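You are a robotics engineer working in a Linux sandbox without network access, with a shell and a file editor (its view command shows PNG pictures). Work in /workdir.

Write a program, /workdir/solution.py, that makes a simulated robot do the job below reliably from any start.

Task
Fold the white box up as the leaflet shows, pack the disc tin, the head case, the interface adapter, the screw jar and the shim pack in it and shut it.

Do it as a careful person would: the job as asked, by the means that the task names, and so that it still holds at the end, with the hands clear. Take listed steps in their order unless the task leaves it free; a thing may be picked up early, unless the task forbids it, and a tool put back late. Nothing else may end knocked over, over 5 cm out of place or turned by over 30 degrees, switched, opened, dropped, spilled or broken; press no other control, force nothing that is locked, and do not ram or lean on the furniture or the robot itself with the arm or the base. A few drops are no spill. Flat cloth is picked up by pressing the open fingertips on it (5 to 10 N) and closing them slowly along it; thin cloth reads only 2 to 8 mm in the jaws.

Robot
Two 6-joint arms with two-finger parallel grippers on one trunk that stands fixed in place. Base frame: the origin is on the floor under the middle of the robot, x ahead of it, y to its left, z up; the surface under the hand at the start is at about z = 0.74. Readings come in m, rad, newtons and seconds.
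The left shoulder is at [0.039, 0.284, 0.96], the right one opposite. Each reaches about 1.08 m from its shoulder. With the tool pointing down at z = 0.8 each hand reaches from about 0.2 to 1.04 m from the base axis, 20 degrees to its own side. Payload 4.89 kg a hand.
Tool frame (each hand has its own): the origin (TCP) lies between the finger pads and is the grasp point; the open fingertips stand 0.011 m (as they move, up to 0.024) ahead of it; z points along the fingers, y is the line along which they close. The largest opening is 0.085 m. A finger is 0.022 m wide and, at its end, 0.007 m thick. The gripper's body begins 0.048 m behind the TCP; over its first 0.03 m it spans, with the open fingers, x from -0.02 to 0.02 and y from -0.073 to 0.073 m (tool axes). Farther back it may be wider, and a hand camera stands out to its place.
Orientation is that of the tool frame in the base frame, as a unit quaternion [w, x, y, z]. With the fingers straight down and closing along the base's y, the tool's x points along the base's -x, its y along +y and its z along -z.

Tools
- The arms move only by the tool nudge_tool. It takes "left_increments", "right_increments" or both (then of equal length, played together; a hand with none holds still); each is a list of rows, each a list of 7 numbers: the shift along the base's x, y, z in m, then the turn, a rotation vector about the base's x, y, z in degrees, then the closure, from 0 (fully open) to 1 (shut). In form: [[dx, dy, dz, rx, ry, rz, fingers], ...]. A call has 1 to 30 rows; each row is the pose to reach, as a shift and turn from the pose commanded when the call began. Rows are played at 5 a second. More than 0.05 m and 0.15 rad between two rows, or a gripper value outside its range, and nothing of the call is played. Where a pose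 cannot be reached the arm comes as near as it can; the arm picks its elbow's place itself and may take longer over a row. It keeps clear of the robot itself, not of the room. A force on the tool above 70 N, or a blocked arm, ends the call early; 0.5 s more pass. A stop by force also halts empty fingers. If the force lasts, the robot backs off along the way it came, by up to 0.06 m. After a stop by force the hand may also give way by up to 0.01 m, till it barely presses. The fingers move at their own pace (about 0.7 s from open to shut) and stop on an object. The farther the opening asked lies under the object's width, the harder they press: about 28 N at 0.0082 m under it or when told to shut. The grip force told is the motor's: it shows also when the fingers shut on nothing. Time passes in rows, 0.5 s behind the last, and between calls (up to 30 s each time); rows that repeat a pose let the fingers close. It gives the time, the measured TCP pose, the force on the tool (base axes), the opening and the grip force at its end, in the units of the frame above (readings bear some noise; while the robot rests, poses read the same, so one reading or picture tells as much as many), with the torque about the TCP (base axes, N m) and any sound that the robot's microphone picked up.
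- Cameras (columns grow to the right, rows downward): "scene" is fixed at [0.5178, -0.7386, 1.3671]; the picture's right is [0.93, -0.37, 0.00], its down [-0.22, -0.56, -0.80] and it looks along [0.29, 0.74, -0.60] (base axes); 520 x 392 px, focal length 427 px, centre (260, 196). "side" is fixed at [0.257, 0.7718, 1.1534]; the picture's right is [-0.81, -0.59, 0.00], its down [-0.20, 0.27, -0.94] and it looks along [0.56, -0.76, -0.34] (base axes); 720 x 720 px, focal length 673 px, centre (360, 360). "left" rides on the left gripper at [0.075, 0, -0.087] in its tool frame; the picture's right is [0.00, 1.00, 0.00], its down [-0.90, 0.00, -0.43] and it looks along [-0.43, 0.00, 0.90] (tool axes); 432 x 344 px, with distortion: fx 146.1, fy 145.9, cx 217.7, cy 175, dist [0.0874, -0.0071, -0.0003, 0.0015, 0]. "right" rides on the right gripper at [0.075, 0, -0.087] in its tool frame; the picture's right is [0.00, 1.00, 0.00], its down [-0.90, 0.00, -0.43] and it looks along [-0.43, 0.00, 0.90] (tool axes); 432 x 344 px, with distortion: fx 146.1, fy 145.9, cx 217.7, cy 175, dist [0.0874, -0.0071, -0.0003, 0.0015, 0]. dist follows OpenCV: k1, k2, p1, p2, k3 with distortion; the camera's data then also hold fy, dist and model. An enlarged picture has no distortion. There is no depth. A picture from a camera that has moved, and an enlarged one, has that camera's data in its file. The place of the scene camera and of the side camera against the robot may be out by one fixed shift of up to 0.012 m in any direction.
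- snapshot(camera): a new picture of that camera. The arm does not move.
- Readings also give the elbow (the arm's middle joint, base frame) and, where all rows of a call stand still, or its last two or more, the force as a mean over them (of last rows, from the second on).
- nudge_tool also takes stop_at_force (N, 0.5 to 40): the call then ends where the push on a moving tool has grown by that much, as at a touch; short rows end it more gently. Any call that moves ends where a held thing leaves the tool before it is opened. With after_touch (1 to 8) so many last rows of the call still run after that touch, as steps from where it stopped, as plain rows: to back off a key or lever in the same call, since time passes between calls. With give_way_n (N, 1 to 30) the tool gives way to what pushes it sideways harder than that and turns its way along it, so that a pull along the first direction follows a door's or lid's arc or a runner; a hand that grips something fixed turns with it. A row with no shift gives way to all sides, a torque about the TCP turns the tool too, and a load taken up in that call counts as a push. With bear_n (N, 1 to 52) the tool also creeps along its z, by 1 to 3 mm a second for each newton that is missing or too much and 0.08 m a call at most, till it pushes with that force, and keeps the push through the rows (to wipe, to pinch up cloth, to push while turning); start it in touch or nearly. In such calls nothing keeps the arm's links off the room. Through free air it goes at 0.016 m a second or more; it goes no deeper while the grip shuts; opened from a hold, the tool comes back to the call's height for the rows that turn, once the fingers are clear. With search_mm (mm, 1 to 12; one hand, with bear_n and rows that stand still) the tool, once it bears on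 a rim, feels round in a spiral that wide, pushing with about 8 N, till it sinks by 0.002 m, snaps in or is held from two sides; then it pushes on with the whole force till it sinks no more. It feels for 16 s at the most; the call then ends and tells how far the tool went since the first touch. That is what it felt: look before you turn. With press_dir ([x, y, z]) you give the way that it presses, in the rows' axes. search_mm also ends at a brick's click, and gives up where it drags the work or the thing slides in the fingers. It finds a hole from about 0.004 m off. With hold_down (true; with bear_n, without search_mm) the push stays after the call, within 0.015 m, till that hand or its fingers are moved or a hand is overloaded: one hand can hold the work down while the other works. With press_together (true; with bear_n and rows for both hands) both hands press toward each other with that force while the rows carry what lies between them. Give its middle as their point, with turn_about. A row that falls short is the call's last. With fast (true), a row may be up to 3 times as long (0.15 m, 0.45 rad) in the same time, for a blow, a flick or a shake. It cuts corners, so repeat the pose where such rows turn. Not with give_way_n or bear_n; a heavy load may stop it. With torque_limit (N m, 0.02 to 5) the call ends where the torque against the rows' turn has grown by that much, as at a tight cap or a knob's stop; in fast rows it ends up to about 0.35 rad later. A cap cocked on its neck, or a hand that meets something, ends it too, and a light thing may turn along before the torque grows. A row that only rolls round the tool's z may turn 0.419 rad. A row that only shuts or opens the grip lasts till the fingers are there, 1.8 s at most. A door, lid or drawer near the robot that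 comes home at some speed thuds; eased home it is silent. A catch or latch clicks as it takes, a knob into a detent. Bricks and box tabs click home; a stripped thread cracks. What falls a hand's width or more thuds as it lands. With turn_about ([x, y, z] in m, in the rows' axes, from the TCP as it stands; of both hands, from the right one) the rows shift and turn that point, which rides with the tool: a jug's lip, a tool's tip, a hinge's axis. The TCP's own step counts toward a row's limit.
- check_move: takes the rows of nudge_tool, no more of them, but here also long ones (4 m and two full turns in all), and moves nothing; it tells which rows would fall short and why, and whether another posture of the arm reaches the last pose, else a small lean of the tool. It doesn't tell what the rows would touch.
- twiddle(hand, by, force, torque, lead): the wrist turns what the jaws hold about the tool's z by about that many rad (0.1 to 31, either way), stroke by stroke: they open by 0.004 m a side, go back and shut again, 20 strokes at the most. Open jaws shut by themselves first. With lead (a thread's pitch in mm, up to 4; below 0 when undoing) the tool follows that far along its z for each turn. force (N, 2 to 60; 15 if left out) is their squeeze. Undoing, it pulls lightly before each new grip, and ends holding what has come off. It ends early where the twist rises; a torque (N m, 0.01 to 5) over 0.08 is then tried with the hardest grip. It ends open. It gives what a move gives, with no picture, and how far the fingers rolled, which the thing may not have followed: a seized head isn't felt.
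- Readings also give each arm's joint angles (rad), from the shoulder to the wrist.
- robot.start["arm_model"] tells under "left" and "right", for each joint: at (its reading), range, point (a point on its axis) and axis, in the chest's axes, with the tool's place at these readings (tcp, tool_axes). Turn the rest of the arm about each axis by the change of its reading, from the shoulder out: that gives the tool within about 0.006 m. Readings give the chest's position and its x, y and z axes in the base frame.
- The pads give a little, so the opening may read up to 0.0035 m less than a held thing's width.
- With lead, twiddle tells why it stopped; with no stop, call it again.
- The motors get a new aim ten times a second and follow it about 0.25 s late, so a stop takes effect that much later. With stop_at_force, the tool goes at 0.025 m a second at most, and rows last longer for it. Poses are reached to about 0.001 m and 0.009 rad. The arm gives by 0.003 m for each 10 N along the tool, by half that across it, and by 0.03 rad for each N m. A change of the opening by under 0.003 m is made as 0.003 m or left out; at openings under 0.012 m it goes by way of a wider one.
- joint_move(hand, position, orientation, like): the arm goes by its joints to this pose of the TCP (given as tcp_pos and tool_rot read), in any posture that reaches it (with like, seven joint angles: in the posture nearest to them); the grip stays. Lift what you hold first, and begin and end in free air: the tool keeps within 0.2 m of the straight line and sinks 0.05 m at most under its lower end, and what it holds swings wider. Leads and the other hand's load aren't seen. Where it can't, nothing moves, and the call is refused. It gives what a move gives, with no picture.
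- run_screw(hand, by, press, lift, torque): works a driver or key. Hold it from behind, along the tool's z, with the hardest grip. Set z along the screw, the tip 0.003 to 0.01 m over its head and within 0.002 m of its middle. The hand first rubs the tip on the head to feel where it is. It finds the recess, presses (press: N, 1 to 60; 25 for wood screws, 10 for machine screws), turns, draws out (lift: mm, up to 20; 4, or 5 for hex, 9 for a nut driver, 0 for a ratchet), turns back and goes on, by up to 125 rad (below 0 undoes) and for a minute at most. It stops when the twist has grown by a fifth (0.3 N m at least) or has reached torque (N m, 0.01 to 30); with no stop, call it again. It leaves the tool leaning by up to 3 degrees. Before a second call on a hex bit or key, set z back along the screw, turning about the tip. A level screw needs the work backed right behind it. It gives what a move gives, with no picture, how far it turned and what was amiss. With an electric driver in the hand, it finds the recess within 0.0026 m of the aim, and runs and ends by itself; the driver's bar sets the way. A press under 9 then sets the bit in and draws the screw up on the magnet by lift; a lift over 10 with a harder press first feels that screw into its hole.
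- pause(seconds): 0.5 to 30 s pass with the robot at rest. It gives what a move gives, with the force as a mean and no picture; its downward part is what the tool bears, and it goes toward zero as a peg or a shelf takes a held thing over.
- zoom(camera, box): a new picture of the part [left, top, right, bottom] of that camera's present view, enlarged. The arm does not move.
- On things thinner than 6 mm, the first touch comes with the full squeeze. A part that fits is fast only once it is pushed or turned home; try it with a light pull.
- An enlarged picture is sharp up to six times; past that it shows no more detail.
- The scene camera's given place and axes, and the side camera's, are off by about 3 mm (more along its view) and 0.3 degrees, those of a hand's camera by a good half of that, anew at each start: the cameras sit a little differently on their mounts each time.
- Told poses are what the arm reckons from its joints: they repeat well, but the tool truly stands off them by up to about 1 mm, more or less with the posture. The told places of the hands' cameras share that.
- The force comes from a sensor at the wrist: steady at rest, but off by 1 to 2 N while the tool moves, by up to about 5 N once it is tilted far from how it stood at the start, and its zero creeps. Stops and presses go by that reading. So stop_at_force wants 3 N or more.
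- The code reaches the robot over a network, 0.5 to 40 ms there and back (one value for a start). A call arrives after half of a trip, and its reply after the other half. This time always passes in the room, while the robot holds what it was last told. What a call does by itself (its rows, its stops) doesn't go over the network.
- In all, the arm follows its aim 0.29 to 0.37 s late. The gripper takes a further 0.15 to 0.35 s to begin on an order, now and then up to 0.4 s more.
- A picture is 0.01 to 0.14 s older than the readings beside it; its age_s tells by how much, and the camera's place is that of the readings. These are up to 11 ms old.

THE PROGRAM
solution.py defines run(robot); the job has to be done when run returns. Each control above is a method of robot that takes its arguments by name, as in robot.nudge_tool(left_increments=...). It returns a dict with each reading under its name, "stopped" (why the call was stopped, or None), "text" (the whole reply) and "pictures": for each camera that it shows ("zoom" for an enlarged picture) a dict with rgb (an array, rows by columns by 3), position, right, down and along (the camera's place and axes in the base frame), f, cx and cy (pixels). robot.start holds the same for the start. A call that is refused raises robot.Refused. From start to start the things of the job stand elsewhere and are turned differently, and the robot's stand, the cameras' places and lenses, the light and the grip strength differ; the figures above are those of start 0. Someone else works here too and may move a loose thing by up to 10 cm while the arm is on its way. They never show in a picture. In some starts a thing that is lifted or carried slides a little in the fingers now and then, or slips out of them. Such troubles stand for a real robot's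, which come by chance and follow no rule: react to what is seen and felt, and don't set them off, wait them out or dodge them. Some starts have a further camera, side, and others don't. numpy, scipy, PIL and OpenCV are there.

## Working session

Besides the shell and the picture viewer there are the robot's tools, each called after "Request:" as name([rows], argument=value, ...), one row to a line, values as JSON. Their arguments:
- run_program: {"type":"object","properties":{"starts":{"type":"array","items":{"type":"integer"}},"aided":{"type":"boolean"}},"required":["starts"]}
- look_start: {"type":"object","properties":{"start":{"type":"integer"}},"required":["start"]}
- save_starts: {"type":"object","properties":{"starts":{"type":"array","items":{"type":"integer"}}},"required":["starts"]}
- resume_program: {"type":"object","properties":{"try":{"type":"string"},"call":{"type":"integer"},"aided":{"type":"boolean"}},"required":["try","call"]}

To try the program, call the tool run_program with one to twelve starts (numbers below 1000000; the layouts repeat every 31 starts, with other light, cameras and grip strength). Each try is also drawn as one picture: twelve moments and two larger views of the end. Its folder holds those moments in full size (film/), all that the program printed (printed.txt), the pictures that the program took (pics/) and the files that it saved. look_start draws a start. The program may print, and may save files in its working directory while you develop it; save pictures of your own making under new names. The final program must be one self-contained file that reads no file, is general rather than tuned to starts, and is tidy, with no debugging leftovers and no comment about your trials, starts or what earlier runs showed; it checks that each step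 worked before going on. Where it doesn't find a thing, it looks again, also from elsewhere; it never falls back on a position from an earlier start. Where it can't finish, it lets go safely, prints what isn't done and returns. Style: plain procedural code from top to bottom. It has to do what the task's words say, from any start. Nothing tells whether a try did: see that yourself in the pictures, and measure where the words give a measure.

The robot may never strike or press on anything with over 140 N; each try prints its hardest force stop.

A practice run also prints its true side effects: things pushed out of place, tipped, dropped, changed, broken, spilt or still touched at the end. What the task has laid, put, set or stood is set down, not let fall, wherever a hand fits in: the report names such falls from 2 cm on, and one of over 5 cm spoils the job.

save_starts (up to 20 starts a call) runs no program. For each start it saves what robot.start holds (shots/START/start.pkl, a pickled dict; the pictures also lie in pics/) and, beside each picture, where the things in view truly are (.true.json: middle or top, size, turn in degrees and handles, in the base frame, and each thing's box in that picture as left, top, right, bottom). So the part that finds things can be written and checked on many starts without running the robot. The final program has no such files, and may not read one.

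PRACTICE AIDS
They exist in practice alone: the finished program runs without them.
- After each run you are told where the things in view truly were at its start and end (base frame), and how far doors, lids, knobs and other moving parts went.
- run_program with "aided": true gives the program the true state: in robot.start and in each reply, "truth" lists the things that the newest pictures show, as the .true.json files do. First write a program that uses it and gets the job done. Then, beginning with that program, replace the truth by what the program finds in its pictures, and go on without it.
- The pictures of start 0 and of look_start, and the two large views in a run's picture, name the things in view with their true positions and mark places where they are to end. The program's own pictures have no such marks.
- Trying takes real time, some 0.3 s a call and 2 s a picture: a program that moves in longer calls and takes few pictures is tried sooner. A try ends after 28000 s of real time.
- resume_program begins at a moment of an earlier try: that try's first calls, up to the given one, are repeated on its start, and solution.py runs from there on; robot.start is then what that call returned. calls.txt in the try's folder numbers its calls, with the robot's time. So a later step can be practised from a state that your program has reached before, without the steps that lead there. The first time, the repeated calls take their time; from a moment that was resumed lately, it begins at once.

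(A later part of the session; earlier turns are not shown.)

Request:
run_program(starts=[1,4,12,20,27,9], aided=true)

```text
start 1: the program ran to its end; ended at 329 s after 223 calls; force stops 0; side effects: none; picture: runs/039_start1/film.png
truly, at the start (base frame, m): white box middle [0.762, -0.059, 0.741], turned -4.0 degrees; disc tin middle [0.851, 0.344, 0.748], turned -104.0 degrees; white box inside top [0.762, -0.057, 0.743], turned -4.0 degrees; head case middle [0.949, 0.269, 0.749], turned 97.0 degrees; interface adapter middle [0.648, -0.348, 0.748], turned -95.0 degrees; screw jar middle [0.916, -0.324, 0.75], turned 75.0 degrees; shim pack middle [0.614, -0.242, 0.748], turned 46.0 degrees; white box inner wall middle [0.752, -0.214, 0.741], turned to 0.0 degrees (shut 90.0, open 0.0); white box wall top middle [0.754, -0.187, 0.741], turned to -0.0 degrees (shut 90.0, open 0.0); white box front wall middle [0.755, -0.16, 0.741], turned to -0.0 degrees (shut 90.0, open 0.0); white box left front ear middle [0.645, -0.154, 0.741], turned to -0.0 degrees (shut 90.0, open 0.0); white box right front ear middle [0.866, -0.169, 0.741], turned to -0.0 degrees (shut 90.0, open 0.0); white box left lid wing middle [0.676, 0.146, 0.741], turned to 0.0 degrees (shut 90.0, open 0.0); white box left back ear middle [0.659, 0.048, 0.741], turned to 0.0 degrees (shut 90.0, open 0.0); white box left side middle [0.652, -0.052, 0.741], turned to 0.0 degrees (shut 90.0, open 0.0); white box lid middle [0.775, 0.137, 0.741], turned to 0.0 degrees (shut 90.0, open 0.0)
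truly, at the end (base frame, m): white box middle [0.64, -0.072, 0.741], turned 1.0 degrees; disc tin middle [0.851, 0.344, 0.748], turned -104.0 degrees; white box inside top [0.64, -0.07, 0.743], turned 1.0 degrees; head case middle [0.76, 0.388, 0.749], turned 89.0 degrees; interface adapter middle [0.648, -0.348, 0.748], turned -95.0 degrees; screw jar middle [0.916, -0.324, 0.75], turned 75.0 degrees; shim pack middle [0.757, -0.34, 0.748], turned 0.0 degrees; white box wall top middle [0.642, -0.177, 0.782], turned to 70.4 degrees (shut 90.0, open 0.0); white box lid flap middle [0.635, 0.215, 0.742], turned to 0.1 degrees (shut 90.0, open 0.0); white box inner wall middle [0.642, -0.153, 0.793], turned to 38.9 degrees (shut 90.0, open 0.0); white box left front ear middle [0.581, -0.15, 0.769], turned to 83.7 degrees (shut 90.0, open 0.0); white box front wall middle [0.642, -0.164, 0.76], turned to 51.5 degrees (shut 90.0, open 0.0); white box right front ear middle [0.702, -0.147, 0.769], turned to 83.7 degrees (shut 90.0, open 0.0); white box left lid wing middle [0.536, 0.125, 0.742], turned to 0.0 degrees (shut 90.0, open 0.0); white box lid middle [0.637, 0.124, 0.742], turned to -0.2 degrees (shut 90.0, open 0.0); white box left side middle [0.551, -0.074, 0.766], turned to 83.7 degrees (shut 90.0, open 0.0)
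truly, parts that move: white box inner wall turns from 90 (shut) to 0 (open) degrees: 0 at the start, -0.3 to 79.5 on the way, 38.9 at the end; white box wall top turns from 90 (shut) to 0 (open) degrees: -0 at the start, -0 to 126.2 on the way, 70.4 at the end; white box front wall turns from 90 (shut) to 0 (open) degrees: -0 at the start, -0 to 91.1 on the way, 51.5 at the end; white box left front ear turns from 90 (shut) to 0 (open) degrees: -0 at the start, -5.4 to 145.7 on the way, 83.7 at the end; white box right front ear turns from 90 (shut) to 0 (open) degrees: -0 at the start, -4.4 to 146.3 on the way, 83.7 at the end; white box left lid wing turns from 90 (shut) to 0 (open) degrees: 0 at the start, 0 to 0 on the way, 0 at the end; white box left back ear turns from 90 (shut) to 0 (open) degrees: 0 at the start, -5.4 to 164.5 on the way, 95.4 at the end; white box left side turns from 90 (shut) to 0 (open) degrees: 0 at the start, -0.1 to 137.1 on the way, 83.7 at the end
Stopped: the box was lost from sight. Not done: fold the box, pack the screw jar, pack the shim pack, pack the interface adapter, pack the disc tin, pack the head case, shut the box.

start 4: the program ran to its end; ended at 762 s after 438 calls; force stops 0; side effects: none; picture: runs/039_start4/film.png
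truly, at the start (base frame, m): white box middle [0.804, 0.019, 0.741], turned 10.0 degrees; disc tin middle [0.755, 0.422, 0.748], turned 50.0 degrees; white box inside top [0.803, 0.021, 0.743], turned 10.0 degrees; head case middle [0.619, 0.041, 0.749], turned 84.0 degrees; interface adapter middle [1.079, -0.212, 0.748], turned 35.0 degrees; screw jar middle [0.626, -0.118, 0.75], turned -96.0 degrees; shim pack middle [0.697, -0.254, 0.748], turned -159.0 degrees; white box left lid wing middle [0.669, 0.197, 0.741], turned to 0.0 degrees (shut 90.0, open 0.0); white box lid middle [0.768, 0.213, 0.741], turned to 0.0 degrees (shut 90.0, open 0.0); white box left back ear middle [0.677, 0.098, 0.741], turned to 0.0 degrees (shut 90.0, open 0.0); white box lid flap middle [0.752, 0.302, 0.741], turned to 0.0 degrees (shut 90.0, open 0.0); white box back wall middle [0.786, 0.119, 0.741], turned to -0.0 degrees (shut 90.0, open 0.0); white box left front ear middle [0.713, -0.101, 0.741], turned to -0.0 degrees (shut 90.0, open 0.0); white box right lid wing middle [0.867, 0.234, 0.741], turned to 0.0 degrees (shut 90.0, open 0.0); white box left side middle [0.695, 0.0, 0.741], turned to 0.0 degrees (shut 90.0, open 0.0); white box right back ear middle [0.894, 0.138, 0.741], turned to 0.0 degrees (shut 90.0, open 0.0)
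truly, at the end (base frame, m): white box middle [0.7, -0.005, 0.741], turned -1.0 degrees; disc tin middle [0.663, -0.027, 0.751], turned 138.0 degrees; white box inside top [0.7, -0.004, 0.743], turned -1.0 degrees; head case middle [0.737, -0.036, 0.752], turned 178.0 degrees; interface adapter middle [0.747, 0.022, 0.751], turned 88.0 degrees; screw jar middle [0.654, 0.026, 0.753], turned -42.0 degrees; shim pack middle [0.701, 0.024, 0.751], turned -91.0 degrees; white box left front ear middle [0.642, -0.078, 0.766], turned to 89.6 degrees (shut 90.0, open 0.0); white box wall top middle [0.699, -0.079, 0.79], turned to 81.6 degrees (shut 90.0, open 0.0); white box left back ear middle [0.642, 0.066, 0.766], turned to 96.8 degrees (shut 90.0, open 0.0); white box front wall middle [0.699, -0.082, 0.766], turned to 89.5 degrees (shut 90.0, open 0.0); white box inner wall middle [0.699, -0.075, 0.767], turned to 97.4 degrees (shut 90.0, open 0.0); white box back wall middle [0.702, 0.071, 0.766], turned to 90.7 degrees (shut 90.0, open 0.0); white box lid flap middle [0.699, -0.067, 0.765], turned to 102.1 degrees (shut 90.0, open 0.0); white box right front ear middle [0.756, -0.08, 0.766], turned to 89.6 degrees (shut 90.0, open 0.0)
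truly, parts that move: white box left lid wing turns from 90 (shut) to 0 (open) degrees: 0 at the start, -7.3 to 93.2 on the way, 87.8 at the end; white box lid turns from 90 (shut) to 0 (open) degrees: 0 at the start, -1.3 to 91.7 on the way, 91.7 at the end; white box left back ear turns from 90 (shut) to 0 (open) degrees: 0 at the start, -5.3 to 165.6 on the way, 96.8 at the end; white box lid flap turns from 90 (shut) to 0 (open) degrees: 0 at the start, -0.1 to 172 on the way, 102.1 at the end; white box back wall turns from 90 (shut) to 0 (open) degrees: -0 at the start, -1 to 90.7 on the way, 90.7 at the end; white box left front ear turns from 90 (shut) to 0 (open) degrees: -0 at the start, -5.3 to 147.1 on the way, 89.6 at the end; white box right lid wing turns from 90 (shut) to 0 (open) degrees: 0 at the start, -1.3 to 92.3 on the way, 87.8 at the end; white box left side turns from 90 (shut) to 0 (open) degrees: 0 at the start, 0 to 137.1 on the way, 89.8 at the end

start 12: the program ran to its end; ended at 687 s after 392 calls; force stops 0; side effects: none; picture: runs/039_start12/film.png
truly, at the start (base frame, m): white box middle [0.786, -0.057, 0.741], turned -31.0 degrees; disc tin middle [0.697, 0.185, 0.748], turned 119.0 degrees; white box inside top [0.786, -0.055, 0.743], turned -31.0 degrees; head case middle [0.945, 0.287, 0.749], turned 38.0 degrees; interface adapter middle [0.714, -0.333, 0.748], turned -61.0 degrees; screw jar middle [0.917, -0.423, 0.75], turned -4.0 degrees; shim pack middle [0.833, -0.345, 0.748], turned 82.0 degrees; white box left back ear middle [0.742, 0.086, 0.741], turned to 0.0 degrees (shut 90.0, open 0.0); white box left side middle [0.69, 0.0, 0.741], turned to 0.0 degrees (shut 90.0, open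 0.0); white box inner wall middle [0.706, -0.19, 0.741], turned to 0.0 degrees (shut 90.0, open 0.0); white box wall top middle [0.72, -0.167, 0.741], turned to -0.0 degrees (shut 90.0, open 0.0); white box left front ear middle [0.638, -0.088, 0.741], turned to -0.0 degrees (shut 90.0, open 0.0); white box left lid wing middle [0.801, 0.166, 0.741], turned to 0.0 degrees (shut 90.0, open 0.0); white box right front ear middle [0.828, -0.201, 0.741], turned to -0.0 degrees (shut 90.0, open 0.0); white box front wall middle [0.734, -0.143, 0.741], turned to -0.0 degrees (shut 90.0, open 0.0); white box back wall middle [0.837, 0.03, 0.741], turned to -0.0 degrees (shut 90.0, open 0.0)
truly, at the end (base frame, m): white box middle [0.7, -0.008, 0.741], turned -1.0 degrees; disc tin middle [0.663, -0.029, 0.751], turned -131.0 degrees; white box inside top [0.7, -0.006, 0.743], turned -1.0 degrees; head case middle [0.736, -0.039, 0.752], turned 178.0 degrees; interface adapter middle [0.747, 0.018, 0.751], turned 89.0 degrees; screw jar middle [0.656, 0.023, 0.753], turned 85.0 degrees; shim pack middle [0.702, 0.021, 0.751], turned 90.0 degrees; white box left front ear middle [0.641, -0.08, 0.766], turned to 89.6 degrees (shut 90.0, open 0.0); white box wall top middle [0.699, -0.081, 0.79], turned to 83.3 degrees (shut 90.0, open 0.0); white box front wall middle [0.699, -0.085, 0.766], turned to 89.4 degrees (shut 90.0, open 0.0); white box left back ear middle [0.642, 0.064, 0.766], turned to 95.9 degrees (shut 90.0, open 0.0); white box inner wall middle [0.699, -0.078, 0.767], turned to 95.8 degrees (shut 90.0, open 0.0); white box lid flap middle [0.699, -0.07, 0.766], turned to 101.1 degrees (shut 90.0, open 0.0); white box back wall middle [0.702, 0.068, 0.766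], turned to 90.7 degrees (shut 90.0, open 0.0); white box right front ear middle [0.756, -0.082, 0.766], turned to 89.6 degrees (shut 90.0, open 0.0)
truly, parts that move: white box left back ear turns from 90 (shut) to 0 (open) degrees: 0 at the start, -5.3 to 164.5 on the way, 95.9 at the end; white box left side turns from 90 (shut) to 0 (open) degrees: 0 at the start, 0 to 137.1 on the way, 89.9 at the end; white box inner wall turns from 90 (shut) to 0 (open) degrees: 0 at the start, -0.8 to 97.9 on the way, 95.8 at the end; white box wall top turns from 90 (shut) to 0 (open) degrees: -0 at the start, -0 to 122.2 on the way, 83.3 at the end; white box left front ear turns from 90 (shut) to 0 (open) degrees: -0 at the start, -5.3 to 146 on the way, 89.6 at the end; white box left lid wing turns from 90 (shut) to 0 (open) degrees: 0 at the start, -7.3 to 94.7 on the way, 87.8 at the end; white box right front ear turns from 90 (shut) to 0 (open) degrees: -0 at the start, -7 to 146.2 on the way, 89.6 at the end; white box front wall turns from 90 (shut) to 0 (open) degrees: -0 at the start, -0 to 90.5 on the way, 89.4 at the end

start 20: the program ran to its end; ended at 670 s after 375 calls; force stops 0; side effects: none; picture: runs/039_start20/film.png
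truly, at the start (base frame, m): white box middle [0.759, 0.078, 0.741], turned 23.0 degrees; disc tin middle [0.89, 0.359, 0.748], turned 118.0 degrees; white box inside top [0.758, 0.079, 0.743], turned 23.0 degrees; head case middle [0.805, 0.461, 0.749], turned 161.0 degrees; interface adapter middle [0.694, -0.16, 0.748], turned -63.0 degrees; screw jar middle [0.914, -0.22, 0.75], turned 142.0 degrees; shim pack middle [0.931, -0.07, 0.748], turned -177.0 degrees; white box left lid wing middle [0.588, 0.221, 0.741], turned to 0.0 degrees (shut 90.0, open 0.0); white box lid middle [0.682, 0.258, 0.741], turned to -0.0 degrees (shut 90.0, open 0.0); white box lid flap middle [0.646, 0.342, 0.741], turned to 0.0 degrees (shut 90.0, open 0.0); white box left back ear middle [0.618, 0.126, 0.741], turned to 0.0 degrees (shut 90.0, open 0.0); white box back wall middle [0.719, 0.17, 0.741], turned to -0.0 degrees (shut 90.0, open 0.0); white box right lid wing middle [0.773, 0.3, 0.741], turned to 0.0 degrees (shut 90.0, open 0.0); white box left front ear middle [0.698, -0.06, 0.741], turned to -0.0 degrees (shut 90.0, open 0.0); white box right back ear middle [0.821, 0.213, 0.741], turned to 0.0 degrees (shut 90.0, open 0.0); white box left side middle [0.657, 0.034, 0.741], turned to 0.0 degrees (shut 90.0, open 0.0)
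truly, at the end (base frame, m): white box middle [0.702, -0.007, 0.741], turned -3.0 degrees; disc tin middle [0.665, -0.025, 0.751], turned -152.0 degrees; white box inside top [0.702, -0.005, 0.743], turned -3.0 degrees; head case middle [0.739, -0.035, 0.752], turned 177.0 degrees; interface adapter middle [0.751, 0.023, 0.751], turned 87.0 degrees; screw jar middle [0.658, 0.029, 0.753], turned -143.0 degrees; shim pack middle [0.704, 0.025, 0.751], turned -93.0 degrees; white box wall top middle [0.699, -0.08, 0.79], turned to 81.3 degrees (shut 90.0, open 0.0); white box left front ear middle [0.641, -0.077, 0.766], turned to 89.6 degrees (shut 90.0, open 0.0); white box left back ear middle [0.646, 0.066, 0.766], turned to 95.7 degrees (shut 90.0, open 0.0); white box front wall middle [0.699, -0.084, 0.766], turned to 89.5 degrees (shut 90.0, open 0.0); white box inner wall middle [0.699, -0.077, 0.767], turned to 97.7 degrees (shut 90.0, open 0.0); white box lid flap middle [0.699, -0.069, 0.765], turned to 102.1 degrees (shut 90.0, open 0.0); white box back wall middle [0.706, 0.069, 0.766], turned to 90.7 degrees (shut 90.0, open 0.0); white box right front ear middle [0.756, -0.083, 0.766], turned to 89.6 degrees (shut 90.0, open 0.0)
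truly, parts that move: white box left lid wing turns from 90 (shut) to 0 (open) degrees: 0 at the start, -7.5 to 89.5 on the way, 87.8 at the end; white box lid turns from 90 (shut) to 0 (open) degrees: -0 at the start, -1.5 to 91.5 on the way, 91.5 at the end; white box lid flap turns from 90 (shut) to 0 (open) degrees: 0 at the start, 0 to 172 on the way, 102.1 at the end; white box left back ear turns from 90 (shut) to 0 (open) degrees: 0 at the start, -4.7 to 163.9 on the way, 95.7 at the end; white box back wall turns from 90 (shut) to 0 (open) degrees: -0 at the start, -1.2 to 90.7 on the way, 90.7 at the end; white box right lid wing turns from 90 (shut) to 0 (open) degrees: 0 at the start, -1.3 to 97.7 on the way, 87.8 at the end; white box left front ear turns from 90 (shut) to 0 (open) degrees: -0 at the start, -4.7 to 148.9 on the way, 89.6 at the end; white box right back ear turns from 90 (shut) to 0 (open) degrees: 0 at the start, -4.6 to 164.6 on the way, 96.1 at the end

start 27: the program ran to its end; ended at 755 s after 432 calls; force stops 0; side effects: none; picture: runs/039_start27/film.png
truly, at the start (base frame, m): white box middle [0.727, 0.172, 0.741], turned -152.0 degrees; disc tin middle [0.85, 0.417, 0.748], turned 40.0 degrees; white box inside top [0.727, 0.171, 0.743], turned -152.0 degrees; head case middle [1.059, 0.333, 0.749], turned 168.0 degrees; interface adapter middle [0.734, -0.263, 0.748], turned 131.0 degrees; screw jar middle [0.651, -0.06, 0.75], turned -19.0 degrees; shim pack middle [0.65, -0.185, 0.748], turned -69.0 degrees; white box inner wall middle [0.655, 0.31, 0.741], turned to 0.0 degrees (shut 90.0, open 0.0); white box wall top middle [0.667, 0.286, 0.741], turned to -0.0 degrees (shut 90.0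, open 0.0); white box right front ear middle [0.581, 0.212, 0.741], turned to -0.0 degrees (shut 90.0, open 0.0); white box front wall middle [0.68, 0.262, 0.741], turned to -0.0 degrees (shut 90.0, open 0.0); white box left front ear middle [0.777, 0.314, 0.741], turned to -0.0 degrees (shut 90.0, open 0.0); white box right side middle [0.628, 0.121, 0.741], turned to 0.0 degrees (shut 90.0, open 0.0); white box right lid wing middle [0.73, -0.051, 0.741], turned to 0.0 degrees (shut 90.0, open 0.0); white box left side middle [0.825, 0.224, 0.741], turned to 0.0 degrees (shut 90.0, open 0.0); white box right back ear middle [0.675, 0.032, 0.741], turned to 0.0 degrees (shut 90.0, open 0.0)
truly, at the end (base frame, m): white box middle [0.699, 0.003, 0.741], turned -179.0 degrees; disc tin middle [0.663, 0.024, 0.751], turned -49.0 degrees; white box inside top [0.699, 0.001, 0.743], turned -179.0 degrees; head case middle [0.736, 0.031, 0.752], turned -179.0 degrees; interface adapter middle [0.747, -0.025, 0.751], turned 90.0 degrees; screw jar middle [0.654, -0.031, 0.753], turned -143.0 degrees; shim pack middle [0.7, -0.031, 0.751], turned 90.0 degrees; white box right front ear middle [0.641, 0.075, 0.765], turned to 89.6 degrees (shut 90.0, open 0.0); white box wall top middle [0.698, 0.076, 0.79], turned to 82.4 degrees (shut 90.0, open 0.0); white box right back ear middle [0.64, -0.068, 0.765], turned to 97.2 degrees (shut 90.0, open 0.0); white box front wall middle [0.698, 0.079, 0.766], turned to 89.5 degrees (shut 90.0, open 0.0); white box inner wall middle [0.698, 0.072, 0.767], turned to 96.6 degrees (shut 90.0, open 0.0); white box back wall middle [0.7, -0.074, 0.766], turned to 90.7 degrees (shut 90.0, open 0.0); white box lid flap middle [0.698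, 0.064, 0.764], turned to 102.1 degrees (shut 90.0, open 0.0); white box left front ear middle [0.756, 0.077, 0.766], turned to 89.6 degrees (shut 90.0, open 0.0)
truly, parts that move: white box inner wall turns from 90 (shut) to 0 (open) degrees: 0 at the start, -0.1 to 107 on the way, 96.6 at the end; white box wall top turns from 90 (shut) to 0 (open) degrees: -0 at the start, -0 to 131.1 on the way, 82.4 at the end; white box right front ear turns from 90 (shut) to 0 (open) degrees: -0 at the start, -2.6 to 145.8 on the way, 89.6 at the end; white box front wall turns from 90 (shut) to 0 (open) degrees: -0 at the start, -0 to 91.1 on the way, 89.5 at the end; white box left front ear turns from 90 (shut) to 0 (open) degrees: -0 at the start, -5.7 to 146.7 on the way, 89.6 at the end; white box right side turns from 90 (shut) to 0 (open) degrees: 0 at the start, 0 to 135.7 on the way, 90.1 at the end; white box right lid wing turns from 90 (shut) to 0 (open) degrees: 0 at the start, -8 to 95.6 on the way, 87.8 at the end; white box left side turns from 90 (shut) to 0 (open) degrees: 0 at the start, 0 to 137.3 on the way, 89.7 at the end

start 9: the program ran to its end; ended at 688 s after 380 calls; force stops 0; side effects: none; picture: runs/039_start9/film.png
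truly, at the start (base frame, m): white box middle [0.828, -0.143, 0.741], turned 21.0 degrees; disc tin middle [0.738, 0.206, 0.748], turned -88.0 degrees; white box inside top [0.828, -0.141, 0.743], turned 21.0 degrees; head case middle [1.009, 0.105, 0.749], turned 102.0 degrees; interface adapter middle [0.754, -0.36, 0.748], turned 81.0 degrees; screw jar middle [0.748, -0.448, 0.75], turned -124.0 degrees; shim pack middle [0.647, -0.387, 0.748], turned -179.0 degrees; white box left lid wing middle [0.662, 0.006, 0.741], turned to 0.0 degrees (shut 90.0, open 0.0); white box lid flap middle [0.724, 0.125, 0.741], turned to 0.0 degrees (shut 90.0, open 0.0); white box lid middle [0.757, 0.04, 0.741], turned to 0.0 degrees (shut 90.0, open 0.0); white box left back ear middle [0.689, -0.09, 0.741], turned to 0.0 degrees (shut 90.0, open 0.0); white box left front ear middle [0.763, -0.278, 0.741], turned to -0.0 degrees (shut 90.0, open 0.0); white box left side middle [0.725, -0.183, 0.741], turned to 0.0 degrees (shut 90.0, open 0.0); white box back wall middle [0.792, -0.049, 0.741], turned to -0.0 degrees (shut 90.0, open 0.0); white box right lid wing middle [0.849, 0.079, 0.741], turned to 0.0 degrees (shut 90.0, open 0.0); white box right back ear middle [0.895, -0.009, 0.741], turned to 0.0 degrees (shut 90.0, open 0.0)
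truly, at the end (base frame, m): white box middle [0.7, 0.001, 0.741], turned 1.0 degrees; disc tin middle [0.664, -0.019, 0.751], turned 23.0 degrees; white box inside top [0.7, 0.002, 0.743], turned 1.0 degrees; head case middle [0.737, -0.028, 0.752], turned -180.0 degrees; interface adapter middle [0.748, 0.03, 0.751], turned 91.0 degrees; screw jar middle [0.655, 0.032, 0.753], turned -29.0 degrees; shim pack middle [0.701, 0.032, 0.751], turned -89.0 degrees; white box left front ear middle [0.645, -0.074, 0.766], turned to 89.6 degrees (shut 90.0, open 0.0); white box left back ear middle [0.639, 0.069, 0.766], turned to 96.5 degrees (shut 90.0, open 0.0); white box wall top middle [0.702, -0.073, 0.79], turned to 81.9 degrees (shut 90.0, open 0.0); white box back wall middle [0.698, 0.077, 0.766], turned to 90.7 degrees (shut 90.0, open 0.0); white box front wall middle [0.702, -0.076, 0.766], turned to 89.5 degrees (shut 90.0, open 0.0); white box inner wall middle [0.702, -0.069, 0.767], turned to 97.2 degrees (shut 90.0, open 0.0); white box lid flap middle [0.702, -0.061, 0.766], turned to 101.7 degrees (shut 90.0, open 0.0); white box right back ear middle [0.758, 0.072, 0.766], turned to 96.7 degrees (shut 90.0, open 0.0)
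truly, parts that move: white box left lid wing turns from 90 (shut) to 0 (open) degrees: 0 at the start, -7.1 to 95.3 on the way, 87.8 at the end; white box lid flap turns from 90 (shut) to 0 (open) degrees: 0 at the start, -0.1 to 171.6 on the way, 101.7 at the end; white box lid turns from 90 (shut) to 0 (open) degrees: 0 at the start, -1.4 to 91.2 on the way, 91.2 at the end; white box left back ear turns from 90 (shut) to 0 (open) degrees: 0 at the start, -4.3 to 165.2 on the way, 96.5 at the end; white box left front ear turns from 90 (shut) to 0 (open) degrees: -0 at the start, -4.3 to 147.8 on the way, 89.6 at the end; white box left side turns from 90 (shut) to 0 (open) degrees: 0 at the start, 0 to 136.6 on the way, 89.7 at the end; white box back wall turns from 90 (shut) to 0 (open) degrees: -0 at the start, -1 to 90.7 on the way, 90.7 at the end; white box right lid wing turns from 90 (shut) to 0 (open) degrees: 0 at the start, -1.3 to 94.1 on the way, 87.7 at the end
```

```bash
cd /workdir; cp -r src src_039; cut -c1-210 runs/039_start1/log.txt
```

```text
   found screw jar [ 916.8 -324.8  135. ] [0.916, -0.324, 0.75] 75.0
   found shim pack [ 613.9 -242.6   45. ] [0.614, -0.242, 0.748] 46.0
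   found interface adapter [ 648.6 -346.7   84.6] [0.648, -0.348, 0.748] -95.0
   found disc tin [848.5 342.2   0. ] [0.851, 0.344, 0.748] -104.0
   found head case [947.8 268.3  97.6] [0.949, 0.269, 0.749] 97.0
survey [762.3 -60.1  -3.8] [762. -59.  -4.] [ -0.  580.7]
   found shim pack [ 617.  -241.2   45. ] [0.614, -0.242, 0.748] 46.0
[26] gripped shim pack F[-135 -192   28] F[0 0 1] w24.1 [762 -59  -4] t0 
  # 30 ["stopped in row 9 (right hand): the force on the tool changed by as much as was asked; the commanded pose now lies on the row's line, as far along as the tool got"]
[30] lowered -0.5 F[  13 -280   28] F[0 0 1] w24.1 [762 -59  -4] t0 
   found head case [948.9 268.4  97.6] [0.949, 0.269, 0.749] 97.0
[39] gripped head case B[162 340  26] F[0 0 0] w48.1 [762 -59  -4] t0 
  # 43 ["stopped in row 9 (left hand): the force on the tool changed by as much as was asked; the commanded pose now lies on the row's line, as far along as the tool got"]
[43] lowered -0.4 B[-35 447  26] F[0 0 1] w48.1 [762 -59  -4] t0 
   found screw jar [ 916.7 -324.5  180. ] [0.916, -0.324, 0.75] 75.0
   found shim pack [ 758.5 -341.5  180. ] [0.757, -0.34, 0.748] 0.0
   found interface adapter [ 648.8 -346.8   85. ] [0.648, -0.348, 0.748] -95.0
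   found disc tin [848.  342.3   0. ] [0.851, 0.344, 0.748] -104.0
   found head case [758.1 385.9  90. ] [0.76, 0.388, 0.749] 89.0
survey [762.2 -60.1  -3.8] [762. -59.  -4.] [ -0.  580.6]
clamp {-1: (85.0, 0), 1: (85.0, 0)}
  # 72 ["stopped in row 10 (right hand): the force on the tool changed by as much as was asked; the commanded pose now lies on the row's line, as far along as the tool got"]
  # 73 ["stopped in row 9 (left hand): the force on the tool changed by as much as was asked; the commanded pose now lies on the row's line, as far along as the tool got"]
[74] down -0.2 0.3 F[   0 -191   12] F[ 0 -1  0] w85.1 B[  0 319  11] F[0 1 1] w85.1 [762 -59  -4] t0 
[76] clamped 3 F[   0 -191   12] F[ 0 -8  1] w85.1 B[  0 318  13] F[0 9 1] w85.1 [762 -60  -4] t0 
[77] carried F[   0 -192   11] F[  1 -16   1] w85.1 B[  0 318  11] F[ 1 15  0] w85.1 [640   0   0] t0 
   found screw jar [ 916.4 -324.5  180. ] [0.916, -0.324, 0.75] 75.0
   found shim pack [ 757.7 -341.5  180. ] [0.757, -0.34, 0.748] 0.0
   found interface adapter [ 648.5 -346.6   84.8] [0.648, -0.348, 0.748] -95.0
   found disc tin [848.4 342.5   0. ] [0.851, 0.344, 0.748] -104.0
   found head case [758.3 386.   90. ] [0.76, 0.388, 0.749] 89.0
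survey [639.6  -0.4   0.2] [640.   0.   0.] [ -0.  580.7]
[128] calibrated [639.6   0.2   0.3] [ 0.8  1.  -1.8 -0.3  0.2 -0.1] [-0.2  0.5  0.3 -0.1 -0.1 -0.3] 0.18 [640   0   0] t0 
[131] seesaw F[-105    2   14] F[ 1 -1  2] w0.0 [636   0   0] t19 
[136] held F[ 11 -37  28] F[-4 -1 23] w0.0 [636   1   1] t0 RiSi 32
[138] side B[81 46 37] F[ 6 -2  6] w0.0 [636   1   1] t0 RiBaEa -4,RiFrEa -4,RiSi 137
[144] relocated [635.8   1.3   1.6] [636   1   1] t0 RiSi 80
   card? 0.0 9 (124, 55, 2)
[147] side B[-82  41  38] F[-6 -2  4] w0.0 [636   1   1] t0 LeBaEa -5,LeFrEa -5,LeSi 137,RiSi 80
[153] relocated [636.6   1.1   1.4] [637   1   1] t0 LeSi 81,RiSi 80
   card? 0.0 6 (-124, 55, 2)
[156] ear B[-65  37  38] F[0 1 1] w0.0 [637   1   1] t0 LeBaEa 164,LeSi 77,RiSi 80
[160] ear B[66 37 40] F[-1  0  1] w0.0 [637   1   1] t0 LeBaEa 96?,LeSi 77,RiBaEa 165,RiSi 75
[166] relocated [636.6   0.9   1.5] [637   1   1] t0 LeBaEa 96,LeSi 77,RiBaEa 96,RiSi 75
   card? 0.0 6 (-95, 95, 2)
   card? 0.0 12 (95, 95, 2)
[170] held B[20 46 29] F[-6  1 24] w0.0 [637   1   1] t0 LeBaEa 96,LeSi 77,RiBaEa 94,RiSi 75
[176] relocated [636.7   0.9   1.4] [637   1   1] t0 LeBaEa 96,LeSi 77,RiBaEa 94,RiSi 75
[179] ear F[ 55 -46  40] F[-1 -1  0] w0.0 [637   1   1] t0 LeBaEa 96,LeSi 77,RiBaEa 94,RiFrEa 146,RiSi 79
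[183] ear F[-54 -46  40] F[1 0 0] w0.0 [638   1   1] t0 LeBaEa 96,LeFrEa 146,LeSi 78,RiBaEa 94,RiFrEa 83,RiSi 78
[189] relocated [637.7   0.8   1.3] [638   1   1] t0 LeBaEa 96,LeFrEa 83,LeSi 78,RiBaEa 94,RiFrEa 83,RiSi 78
   card? 0.0 12 (95, -95, 2)
   card? 0.0 6 (-95, -95, 2)
[190] fork F[ -86 -164   11] F[ 2 -1  0] w26.6 [638   1   1] t0 LeFrEa 83,LeSi 78,RiFrEa 83,RiSi 78
[192] gripped F[-87 -80  91] F[ 0 -3  2] w3.0 [638   1   1] t0 FrWa 87,LeFrEa 89,LeSi 77,RiFrEa 83?,RiSi 78
[194] creased F[-87 -90  31] F[2 2 2] w3.3 [638   1   1] t0 FrWa 7,InWa 14,LeFrEa 87,LeSi 77,RiFrEa 83?,RiSi 77,WaTo 126
[196] let go F[-143 -102   63] F[1 0 0] w30.0 [638   1   1] t0 FrWa 28,InWa 5,LeFrEa 83,LeSi 77,RiFrEa 83,RiSi 77,WaTo 82
[198] nested F[  0 -83  65] F[ 2 -6  4] w40.7 [638   1   1] t0 FrWa 87,InWa 4,LeFrEa 100,LeSi 77?,RiFrEa 100,RiSi 79,WaTo 60
[199] close 90 F[  0 -72  60] F[ 2 -4  6] w34.4 [638   1   1] t0 FrWa 91,InWa 8,LeFrEa 106,LeSi 77?,RiFrEa 106,RiSi 90,WaTo 86
[200] close 118 F[  0 -67  62] F[-3 -4 22] w32.9 [638   1   1] t0 FrWa 91,InWa 17,LeFrEa 103,LeSi 77?,RiFrEa 103,RiSi 92,WaTo 88
  # 201 ['stopped in row 3 (right hand): the held thing left the tool; the commanded pose is now the measured one']
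[202] close 129 F[  0 -66  48] F[ 0 -3 -2] w31.1 [638   1   1] t0 FrWa 90,InWa 34,LeFrEa 90,LeSi 77?,RiFrEa 91,RiSi 91,WaTo 98
[203] close 140 F[  1 -62  44] F[1 0 2] w33.3 [638   1   1] t0 FrWa 90,InWa 39,LeFrEa 90,LeSi 77?,RiFrEa 90,RiSi 91,WaTo 98
[204] low F[  0 -62  30] F[1 1 3] w31.8 B[21 46 29] F[-3 -1 25] w0.0 [638   1   1] t0 FrWa 90,InWa 52,LeFrEa 90,LeSi 77?,RiFrEa 90,RiSi 91,WaTo 99
[210] pinched F[  0 -76  32] F[ 1 -1  0] w21.8 [639  -8   1] t2 FrWa 89,InWa 80,LeFrEa 90,LeSi 90,RiFrEa 90,RiSi 90,WaTo 85
FAILED the box was lost from sight
[223] end [640 -72   1] t0 FrWa 52,InWa 39,LeFrEa 84,LeSi 84,RiFrEa 84,RiSi 84,WaTo 70
```

View /workdir/runs/039_start4/film.png

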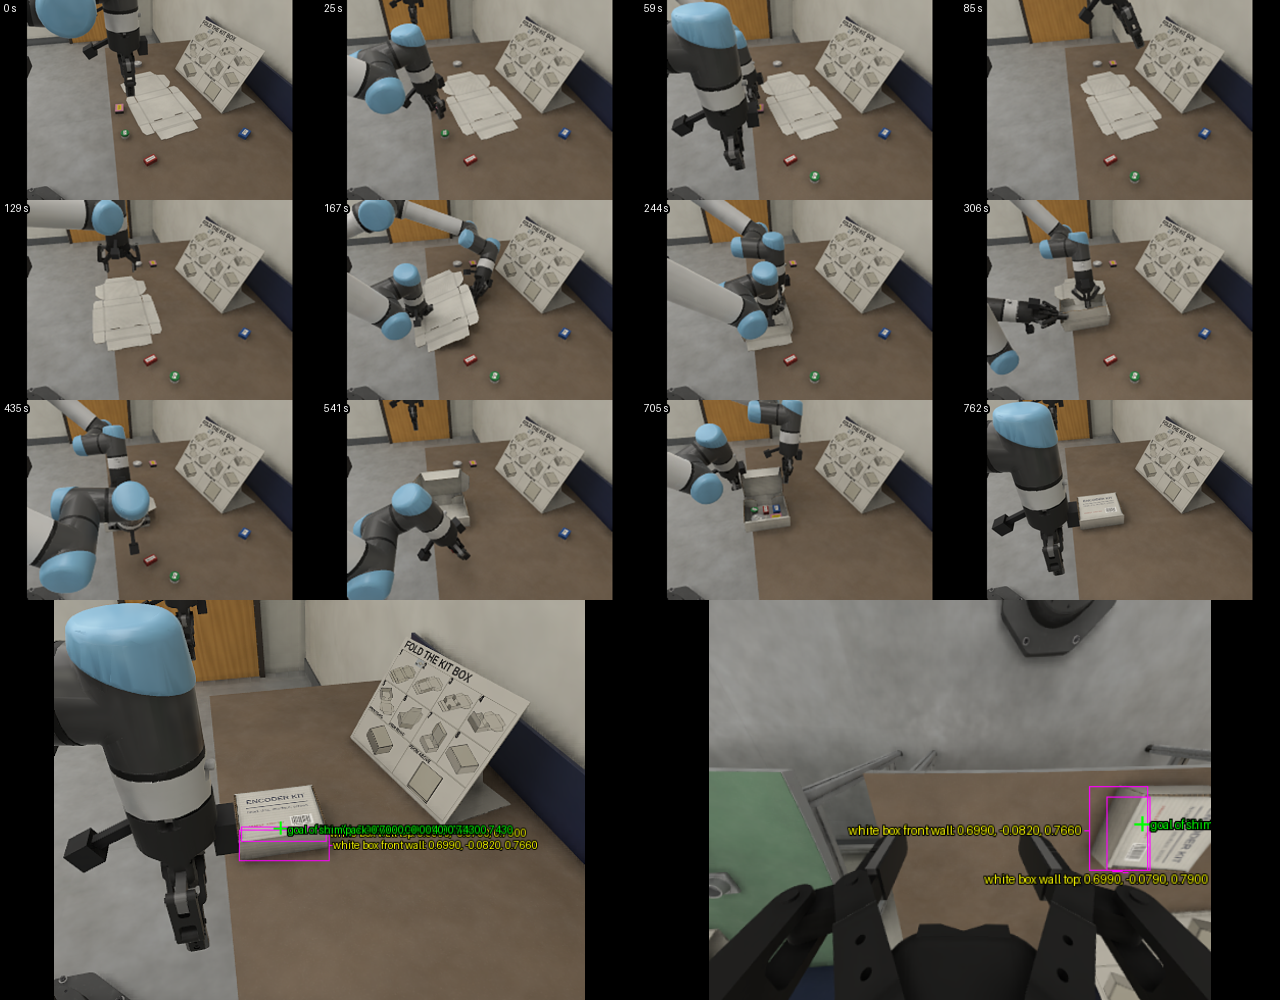

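```bash
cd /workdir; for s in 4 9 12 20 27; do echo == $s; sed -n '/nested/,/held/p' runs/039_start$s/log.txt | sed -E 's/LeFrEa [0-9?]+,//;s/RiFrEa [0-9?]+,//;s/ t0 / /' | cut -c1-150; done
```

```text
== 4
[222] nested F[  0 -82  65] F[-2 -2  2] w40.8 [638   0   1] FrWa 88,InWa 6,LeSi 78?,RiSi 80,WaTo 58
  # 223 ['stopped in row 5 (right hand): the held thing left the tool; the commanded pose is now the measured one']
== 9
[198] nested F[  0 -83  64] F[ 1 -2  2] w40.9 [642   1   1] FrWa 87,InWa 8,LeSi 77?,RiSi 80,WaTo 57
[199] close 90 F[  0 -73  63] F[-2 -6 10] w34.1 [642   1   1] FrWa 91,InWa 16,LeSi 77?,RiSi 87,WaTo 75
[200] close 118 F[  0 -67  53] F[-1 -4  8] w30.4 [642   1   1] FrWa 91,InWa 24,LeSi 77?,RiSi 91,WaTo 99
[201] close 129 F[  0 -65  48] F[ 0 -1  4] w32.9 [642   1   1] FrWa 91,InWa 31,LeSi 77?,RiSi 91,WaTo 99
[202] close 140 F[  0 -63  44] F[-1 -3  7] w31.6 [642   1   1] FrWa 91,InWa 39,LeSi 77?,RiSi 91,WaTo 99
[203] low F[  0 -62  26] F[ 0 -2  4] w31.6 B[23 46 28] F[-4  1 26] w0.0 [642   1   1] FrWa 90,InWa 52,LeSi 77?,RiSi 91,WaTo 99
[209] pinched F[  0 -76  32] F[-1  0  0] w9.3 [641  -2   1] FrWa 90,InWa 106,LeSi 90,RiSi 90?,WaTo 74
  # 210 ['heard: click, click']
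[215] relocated [641.3  -2.4   0.9] [641  -3   1] InWa 98,LeBaEa 96?,RiBaEa 93,WaTo 81
[219] held F[  0 -20  28] F[-6 -2 24] w0.0 [641  -3   1] InWa 98,LeBaEa 96,RiBaEa 93,WaTo 81
== 12
[198] nested F[  1 -83  65] F[-2 -4  2] w40.8 [638   0   1] FrWa 87,InWa 8,LeSi 77?,RiSi 79,WaTo 58
  # 199 ['stopped in row 5 (right hand): the held thing left the tool; the commanded pose is now the measured one']
== 20
[198] nested F[  0 -84  64] F[ 2 -3  3] w40.5 [638   1   1] FrWa 86,InWa 7,LeSi 78?,RiSi 78,WaTo 58
[199] close 90 F[  0 -72  62] F[ 1 -4  7] w33.5 [638   1   1] FrWa 91,InWa 12,LeSi 78?,RiSi 89,WaTo 81
[200] close 118 F[  1 -67  63] F[-3 -5 26] w32.4 [638   1   1] FrWa 91,InWa 18,LeSi 78?,RiSi 92,WaTo 86
  # 201 ['stopped in row 3 (right hand): the held thing left the tool; the commanded pose is now the measured one']
== 27
[237] nested F[  0 -83  64] F[-1 -1  2] w40.7 [637   0   1] FrWa 87,LeSi 80,RiSi 77?,WaTo 61
[238] close 90 F[  1 -72  62] F[ 0 -2  7] w34.0 [637   0   1] FrWa 91,InWa 6,LeSi 89,RiSi 77?,WaTo 86
[239] close 118 F[  1 -67  64] F[-3 -5 26] w32.1 [637   0   1] FrWa 91,InWa 15,LeSi 92,RiSi 77?,WaTo 89
[240] close 129 F[ -1 -65  39] F[ 1 -2  5] w31.2 [637   0   1] FrWa 90,InWa 45,LeSi 91,RiSi 77?,WaTo 99
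[241] close 140 F[  0 -63  42] F[-1  0  4] w30.8 [637   0   1] FrWa 90,InWa 44,LeSi 91,RiSi 77?,WaTo 99
[242] low F[ -1 -61  27] F[0 3 2] w34.0 B[19 47 29] F[-5  1 26] w0.0 [637   0   1] FrWa 90,InWa 50,LeSi 91,RiSi 77?,WaTo 99
[248] pinched F[  0 -76  33] F[0 0 0] w9.2 [637  -4   1] FrWa 90,InWa 106,LeSi 90?,RiSi 89,WaTo 74
  # 249 ['heard: click, click']
[254] relocated [636.5  -4.8   0.9] [637  -4   1] InWa 97,LeBaEa 94,RiBaEa 97?,WaTo 82
[258] held F[  0 -19  28] F[-6  0 24] w0.0 [637  -4   1] InWa 97,LeBaEa 94,RiBaEa 97,WaTo 82
```

```bash
cd /workdir; sed -n '/plate up/,$p' runs/039_start4/log.txt | sed -E 's/ t0 / /' | cut -c1-170
```

```text
[246] plate up B[-91 121 177] F[ 0  1 -1] w0.0 [639  -4   0] BaWa 78,LeBaEa 96,RiBaEa 93?
[247] plate rest B[-155  282   41] F[ 1 -1  0] w0.0 [640  -4   0] BaWa 78,LeBaEa 96,RiBaEa 93
[249] flap grip B[  0 278 127] F[-1 -1  0] w3.2 [640  -4   0] BaWa 78?,LeBaEa 96,RiBaEa 93?
[250] flap up B[  0 253  47] F[1 0 2] w3.2 [640  -4   0] BaWa 78?,LeBaEa 96,LiFl 108,RiBaEa 93?
[253] flap pressed B[  0 204  25] F[1 0 4] w64.4 [640  -4   0] BaWa 78?,LeBaEa 96?,LiFl 172,RiBaEa 93?
[257] lid up B[  0  36 177] F[0 1 1] w0.0 [641  -4   0] BaWa 78?,LeBaEa 96?,Li 29,LiFl 102,RiBaEa 93?
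[260] lid down B[  0 -38  87] F[1 0 4] w0.0 [642  -7  -1] BaWa 91?,LeBaEa 96?,LeLiWi -7,Li 84,LiFl 102,RiBaEa 94?
[270] walls [642.5  -4.3  -1.3] [642  -7  -1] BaWa 51?,Li 50,LiFl 102
[274] held F[  0 -20  28] F[-7 -1 24] w0.0 [642  -6  -1] BaWa 51?,Li 50?,LiFl 102?
[277] wing B[-88  55 154] F[-8  1  1] w7.6 [644  -6  -2] BaWa 51?,LeLiWi 72,Li 50?,LiFl 117
  # 278 ['stopped in row 6 (left hand): the held thing left the tool; the commanded pose is now the measured one']
[279] wing rest B[-103   49  234] F[0 0 1] w21.2 [644  -6  -2] BaWa 51?,LeLiWi 56,Li 50?,LiFl 103
[282] wing B[ 89  56 155] F[10  2  2] w9.2 [642  -5  -1] BaWa 51?,LeLiWi 56?,Li 50?,LiFl 120,RiLiWi 70
  # 283 ['stopped in row 5 (left hand): the held thing left the tool; the commanded pose is now the measured one']
[284] wing rest B[103  49 234] F[0 0 0] w21.2 [642  -5  -1] BaWa 51?,LeLiWi 56?,Li 50?,LiFl 115,RiLiWi 63
   found screw jar [ 759.7 -338.8  180. ] [0.759, -0.339, 0.75] -124.0
   found screw jar [ 759.6 -339.3  180. ] [0.759, -0.339, 0.75] -124.0
[298] gripped screw jar F[ 117 -333   29] F[ 0 -1  0] w31.6 [642  -5  -1] BaWa 51?,LeLiWi 40,Li 50,LiFl 103,RiLiWi 63?
  # 302 ["stopped in row 9 (right hand): the force on the tool changed by as much as was asked; the commanded pose now lies on the row's line, as far along as the tool go
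[302] lowered 3.0 F[-47  23  35] F[-1  0  0] w31.6 [642  -5  -1] BaWa 52,LeLiWi 40,Li 50,LiFl 103?,RiLiWi 63?
   found shim pack [ 698.7 -253.6   20.6] [0.697, -0.254, 0.748] -159.0
[312] gripped shim pack F[  53 -252   30] F[ 0 -1  0] w0.0 [642  -5  -1] BaWa 52?,LeLiWi 40?,Li 50?,LiFl 103?,RiLiWi 63?
[312] missed shim pack F[  53 -252   30] F[ 0 -1  0] w0.0 [642  -5  -1] BaWa 52?,LeLiWi 40?,Li 50?,LiFl 103?,RiLiWi 63?
   found shim pack [ 660.1 -187.8   18.4] [0.659, -0.188, 0.748] -162.0
   found shim pack [ 661.  -187.9   18.4] [0.659, -0.188, 0.748] -162.0
[324] gripped shim pack F[  14 -187   30] F[-1 -2  0] w24.0 [642  -5  -1] BaWa 52?,LeLiWi 40?,Li 50?,LiFl 103?,RiLiWi 63?
  # 328 ["stopped in row 9 (right hand): the force on the tool changed by as much as was asked; the commanded pose now lies on the row's line, as far along as the tool go
[328] lowered 0.8 F[ 1 21 33] F[-1  0  1] w24.0 [642  -5  -1] BaWa 52,LeLiWi 40?,Li 50,LiFl 103?,RiLiWi 63?
   found interface adapter [1078.6 -211.9   35.5] [1.079, -0.212, 0.748] 35.0
[338] gripped interface adapter F[ 428 -207   29] F[-1 -2  0] w32.0 [642  -5  -1] BaWa 52,LeLiWi 40,Li 50,LiFl 103,RiLiWi 38
  # 342 ["stopped in row 9 (right hand): the force on the tool changed by as much as was asked; the commanded pose now lies on the row's line, as far along as the tool go
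[342] lowered 0.4 F[  46 -322   29] F[ 0 -2  0] w32.0 [642  -5  -1] BaWa 52?,LeLiWi 40,Li 50,LiFl 103?,RiLiWi 38?
   found interface adapter [ 695.5 -327.1  180. ] [0.696, -0.327, 0.748] 0.0
[350] gripped interface adapter F[  52 -322   30] F[ 1 -1  0] w32.0 [642  -5  -1] BaWa 52?,LeLiWi 40,Li 50,LiFl 103?,RiLiWi 38?
  # 351 ['stopped in row 4 (right hand): the held thing left the tool; the commanded pose is now the measured one']
[351] missed interface adapter F[  52 -322   67] F[ 1 -1 -1] w0.0 [642  -5  -1] BaWa 52?,LeLiWi 40,Li 50,LiFl 103?,RiLiWi 38?
   found interface adapter [ 695.  -326.2  180. ] [0.696, -0.327, 0.748] 0.0
[359] gripped interface adapter F[  51 -320   29] F[ 0 -2  0] w32.0 [642  -5  -1] BaWa 52?,LeLiWi 40,Li 50,LiFl 103?,RiLiWi 38?
  # 363 ["stopped in row 9 (right hand): the force on the tool changed by as much as was asked; the commanded pose now lies on the row's line, as far along as the tool go
[363] lowered 2.9 F[47 19 35] F[-1  0  0] w32.0 [642  -5  -1] BaWa 52,LeLiWi 40?,Li 50,LiFl 103?,RiLiWi 38
   found disc tin [754.2 422.    0. ] [0.755, 0.422, 0.748] 50.0
[373] gripped disc tin B[ 98 429  26] F[0 0 1] w52.8 [643  -5  -1] BaWa 51,LeLiWi 40?,Li 50,LiFl 103?,RiLiWi 38
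  # 378 ["stopped in row 9 (left hand): the force on the tool changed by as much as was asked; the commanded pose now lies on the row's line, as far along as the tool got
[378] lowered 1.1 B[-36 -29  30] F[1 0 2] w52.8 [643  -5  -1] BaWa 51,LeLiWi 40?,Li 50?,LiFl 103?,RiLiWi 38?
   found head case [843. 403.  90.] [0.843, 0.403, 0.749] 90.0
[388] gripped head case B[186 412  26] F[0 0 1] w48.0 [643  -6  -1] BaWa 51,LeLiWi 40?,Li 50,LiFl 103?,RiLiWi 38
  # 393 ["stopped in row 9 (left hand): the force on the tool changed by as much as was asked; the commanded pose now lies on the row's line, as far along as the tool got
[393] lowered 0.4 B[ 39 -34  30] F[-1  1  1] w48.0 [643  -6  -1] BaWa 51,LeLiWi 40?,Li 50?,LiFl 103?,RiLiWi 38?
[404] walls [644.2  -4.9  -1. ] [644  -7  -1] BaWa 51?,LeLiWi 40,Li 49,LiFl 103,RiLiWi 38?
[407] wings pinched F[-96  52 142] F[-5  0  0] w0.0 B[ 97  60 143] F[ 4 -1  0] w0.0 [643  -7  -1] BaWa 48,LeLiWi 93,Li 49,LiFl 103,RiLiWi 90
[408] wings seated F[-98   0 116] F[-4  0  0] w0.0 B[ 98  15 117] F[2 1 1] w0.0 [644  -7   0] BaWa 48,LeLiWi 93,Li 58,LiFl 103,RiLiWi 92
[409] wings left F[-120    0  184] F[ 0 -1 -2] w0.0 B[121  14 187] F[0 0 0] w0.0 [644  -7   0] BaWa 48?,LeLiWi 83,Li 58,LiFl 103,RiLiWi 83
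[412] push B[ 0 95 97] F[0 0 0] w0.0 [644  -5  -1] BaWa 67,LeLiWi 83?,Li 58,LiFl 103?,RiLiWi 83?
[413] push B[ 0 92 98] F[1 2 0] w0.0 [644  -5  -1] BaWa 67,LeLiWi 83?,Li 58,LiFl 103?,RiLiWi 83?
[414] push B[ 0 89 99] F[1 7 2] w0.0 [644  -6  -1] BaWa 68,LeLiWi 83?,Li 58,LiFl 103?,RiLiWi 83?
[415] push B[ 0 80 98] F[0 6 2] w0.0 [644  -6  -1] BaWa 74,LeLiWi 83?,Li 58,LiFl 103?,RiLiWi 83?
[416] push B[ 0 72 96] F[2 4 2] w0.0 [644  -6  -1] BaWa 79,LeLiWi 83?,Li 58,LiFl 103?,RiLiWi 83?
[417] push B[ 0 66 94] F[0 2 3] w0.0 [644  -6  -1] BaWa 83,LeLiWi 83?,Li 59,LiFl 103?,RiLiWi 83?
[418] push B[ 0 60 91] F[0 3 4] w0.0 [644  -6  -1] BaWa 86,LeLiWi 83?,Li 62,LiFl 102,RiLiWi 83?
[419] push B[ 0 55 89] F[-1  1  7] w0.0 [644  -6  -1] BaWa 90,LeLiWi 83?,Li 63,LiFl 102,RiLiWi 83?
[421] pressed B[  0 -40  76] F[0 1 5] w0.0 [644  -5  -1] BaWa 90?,LeLiWi 88,Li 90,LiFl 102,RiLiWi 88
[422] borne B[ -1 -40  72] F[0 1 5] w0.0 [644  -5  -1] BaWa 90?,LeLiWi 88,Li 92,LiFl 102,RiLiWi 88
[426] slid B[-46   0  24] F[-1  1  1] w85.2 [700  -5  -1] BaWa 91,FrWa 90,InWa 97,LeBaEa 97,LeFrEa 90,LeLiWi 88,LeSi 90,Li 92,LiFl 102,RiBaEa 96?,RiFrEa 90?,RiLiWi 88?,Ri
[438] end [700  -5  -1] BaWa 91,FrWa 90,InWa 97,LeBaEa 97,LeFrEa 90,LeLiWi 88,LeSi 90,Li 92,LiFl 102,RiBaEa 96,RiFrEa 90,RiLiWi 88,RiSi 90,WaTo 82
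```

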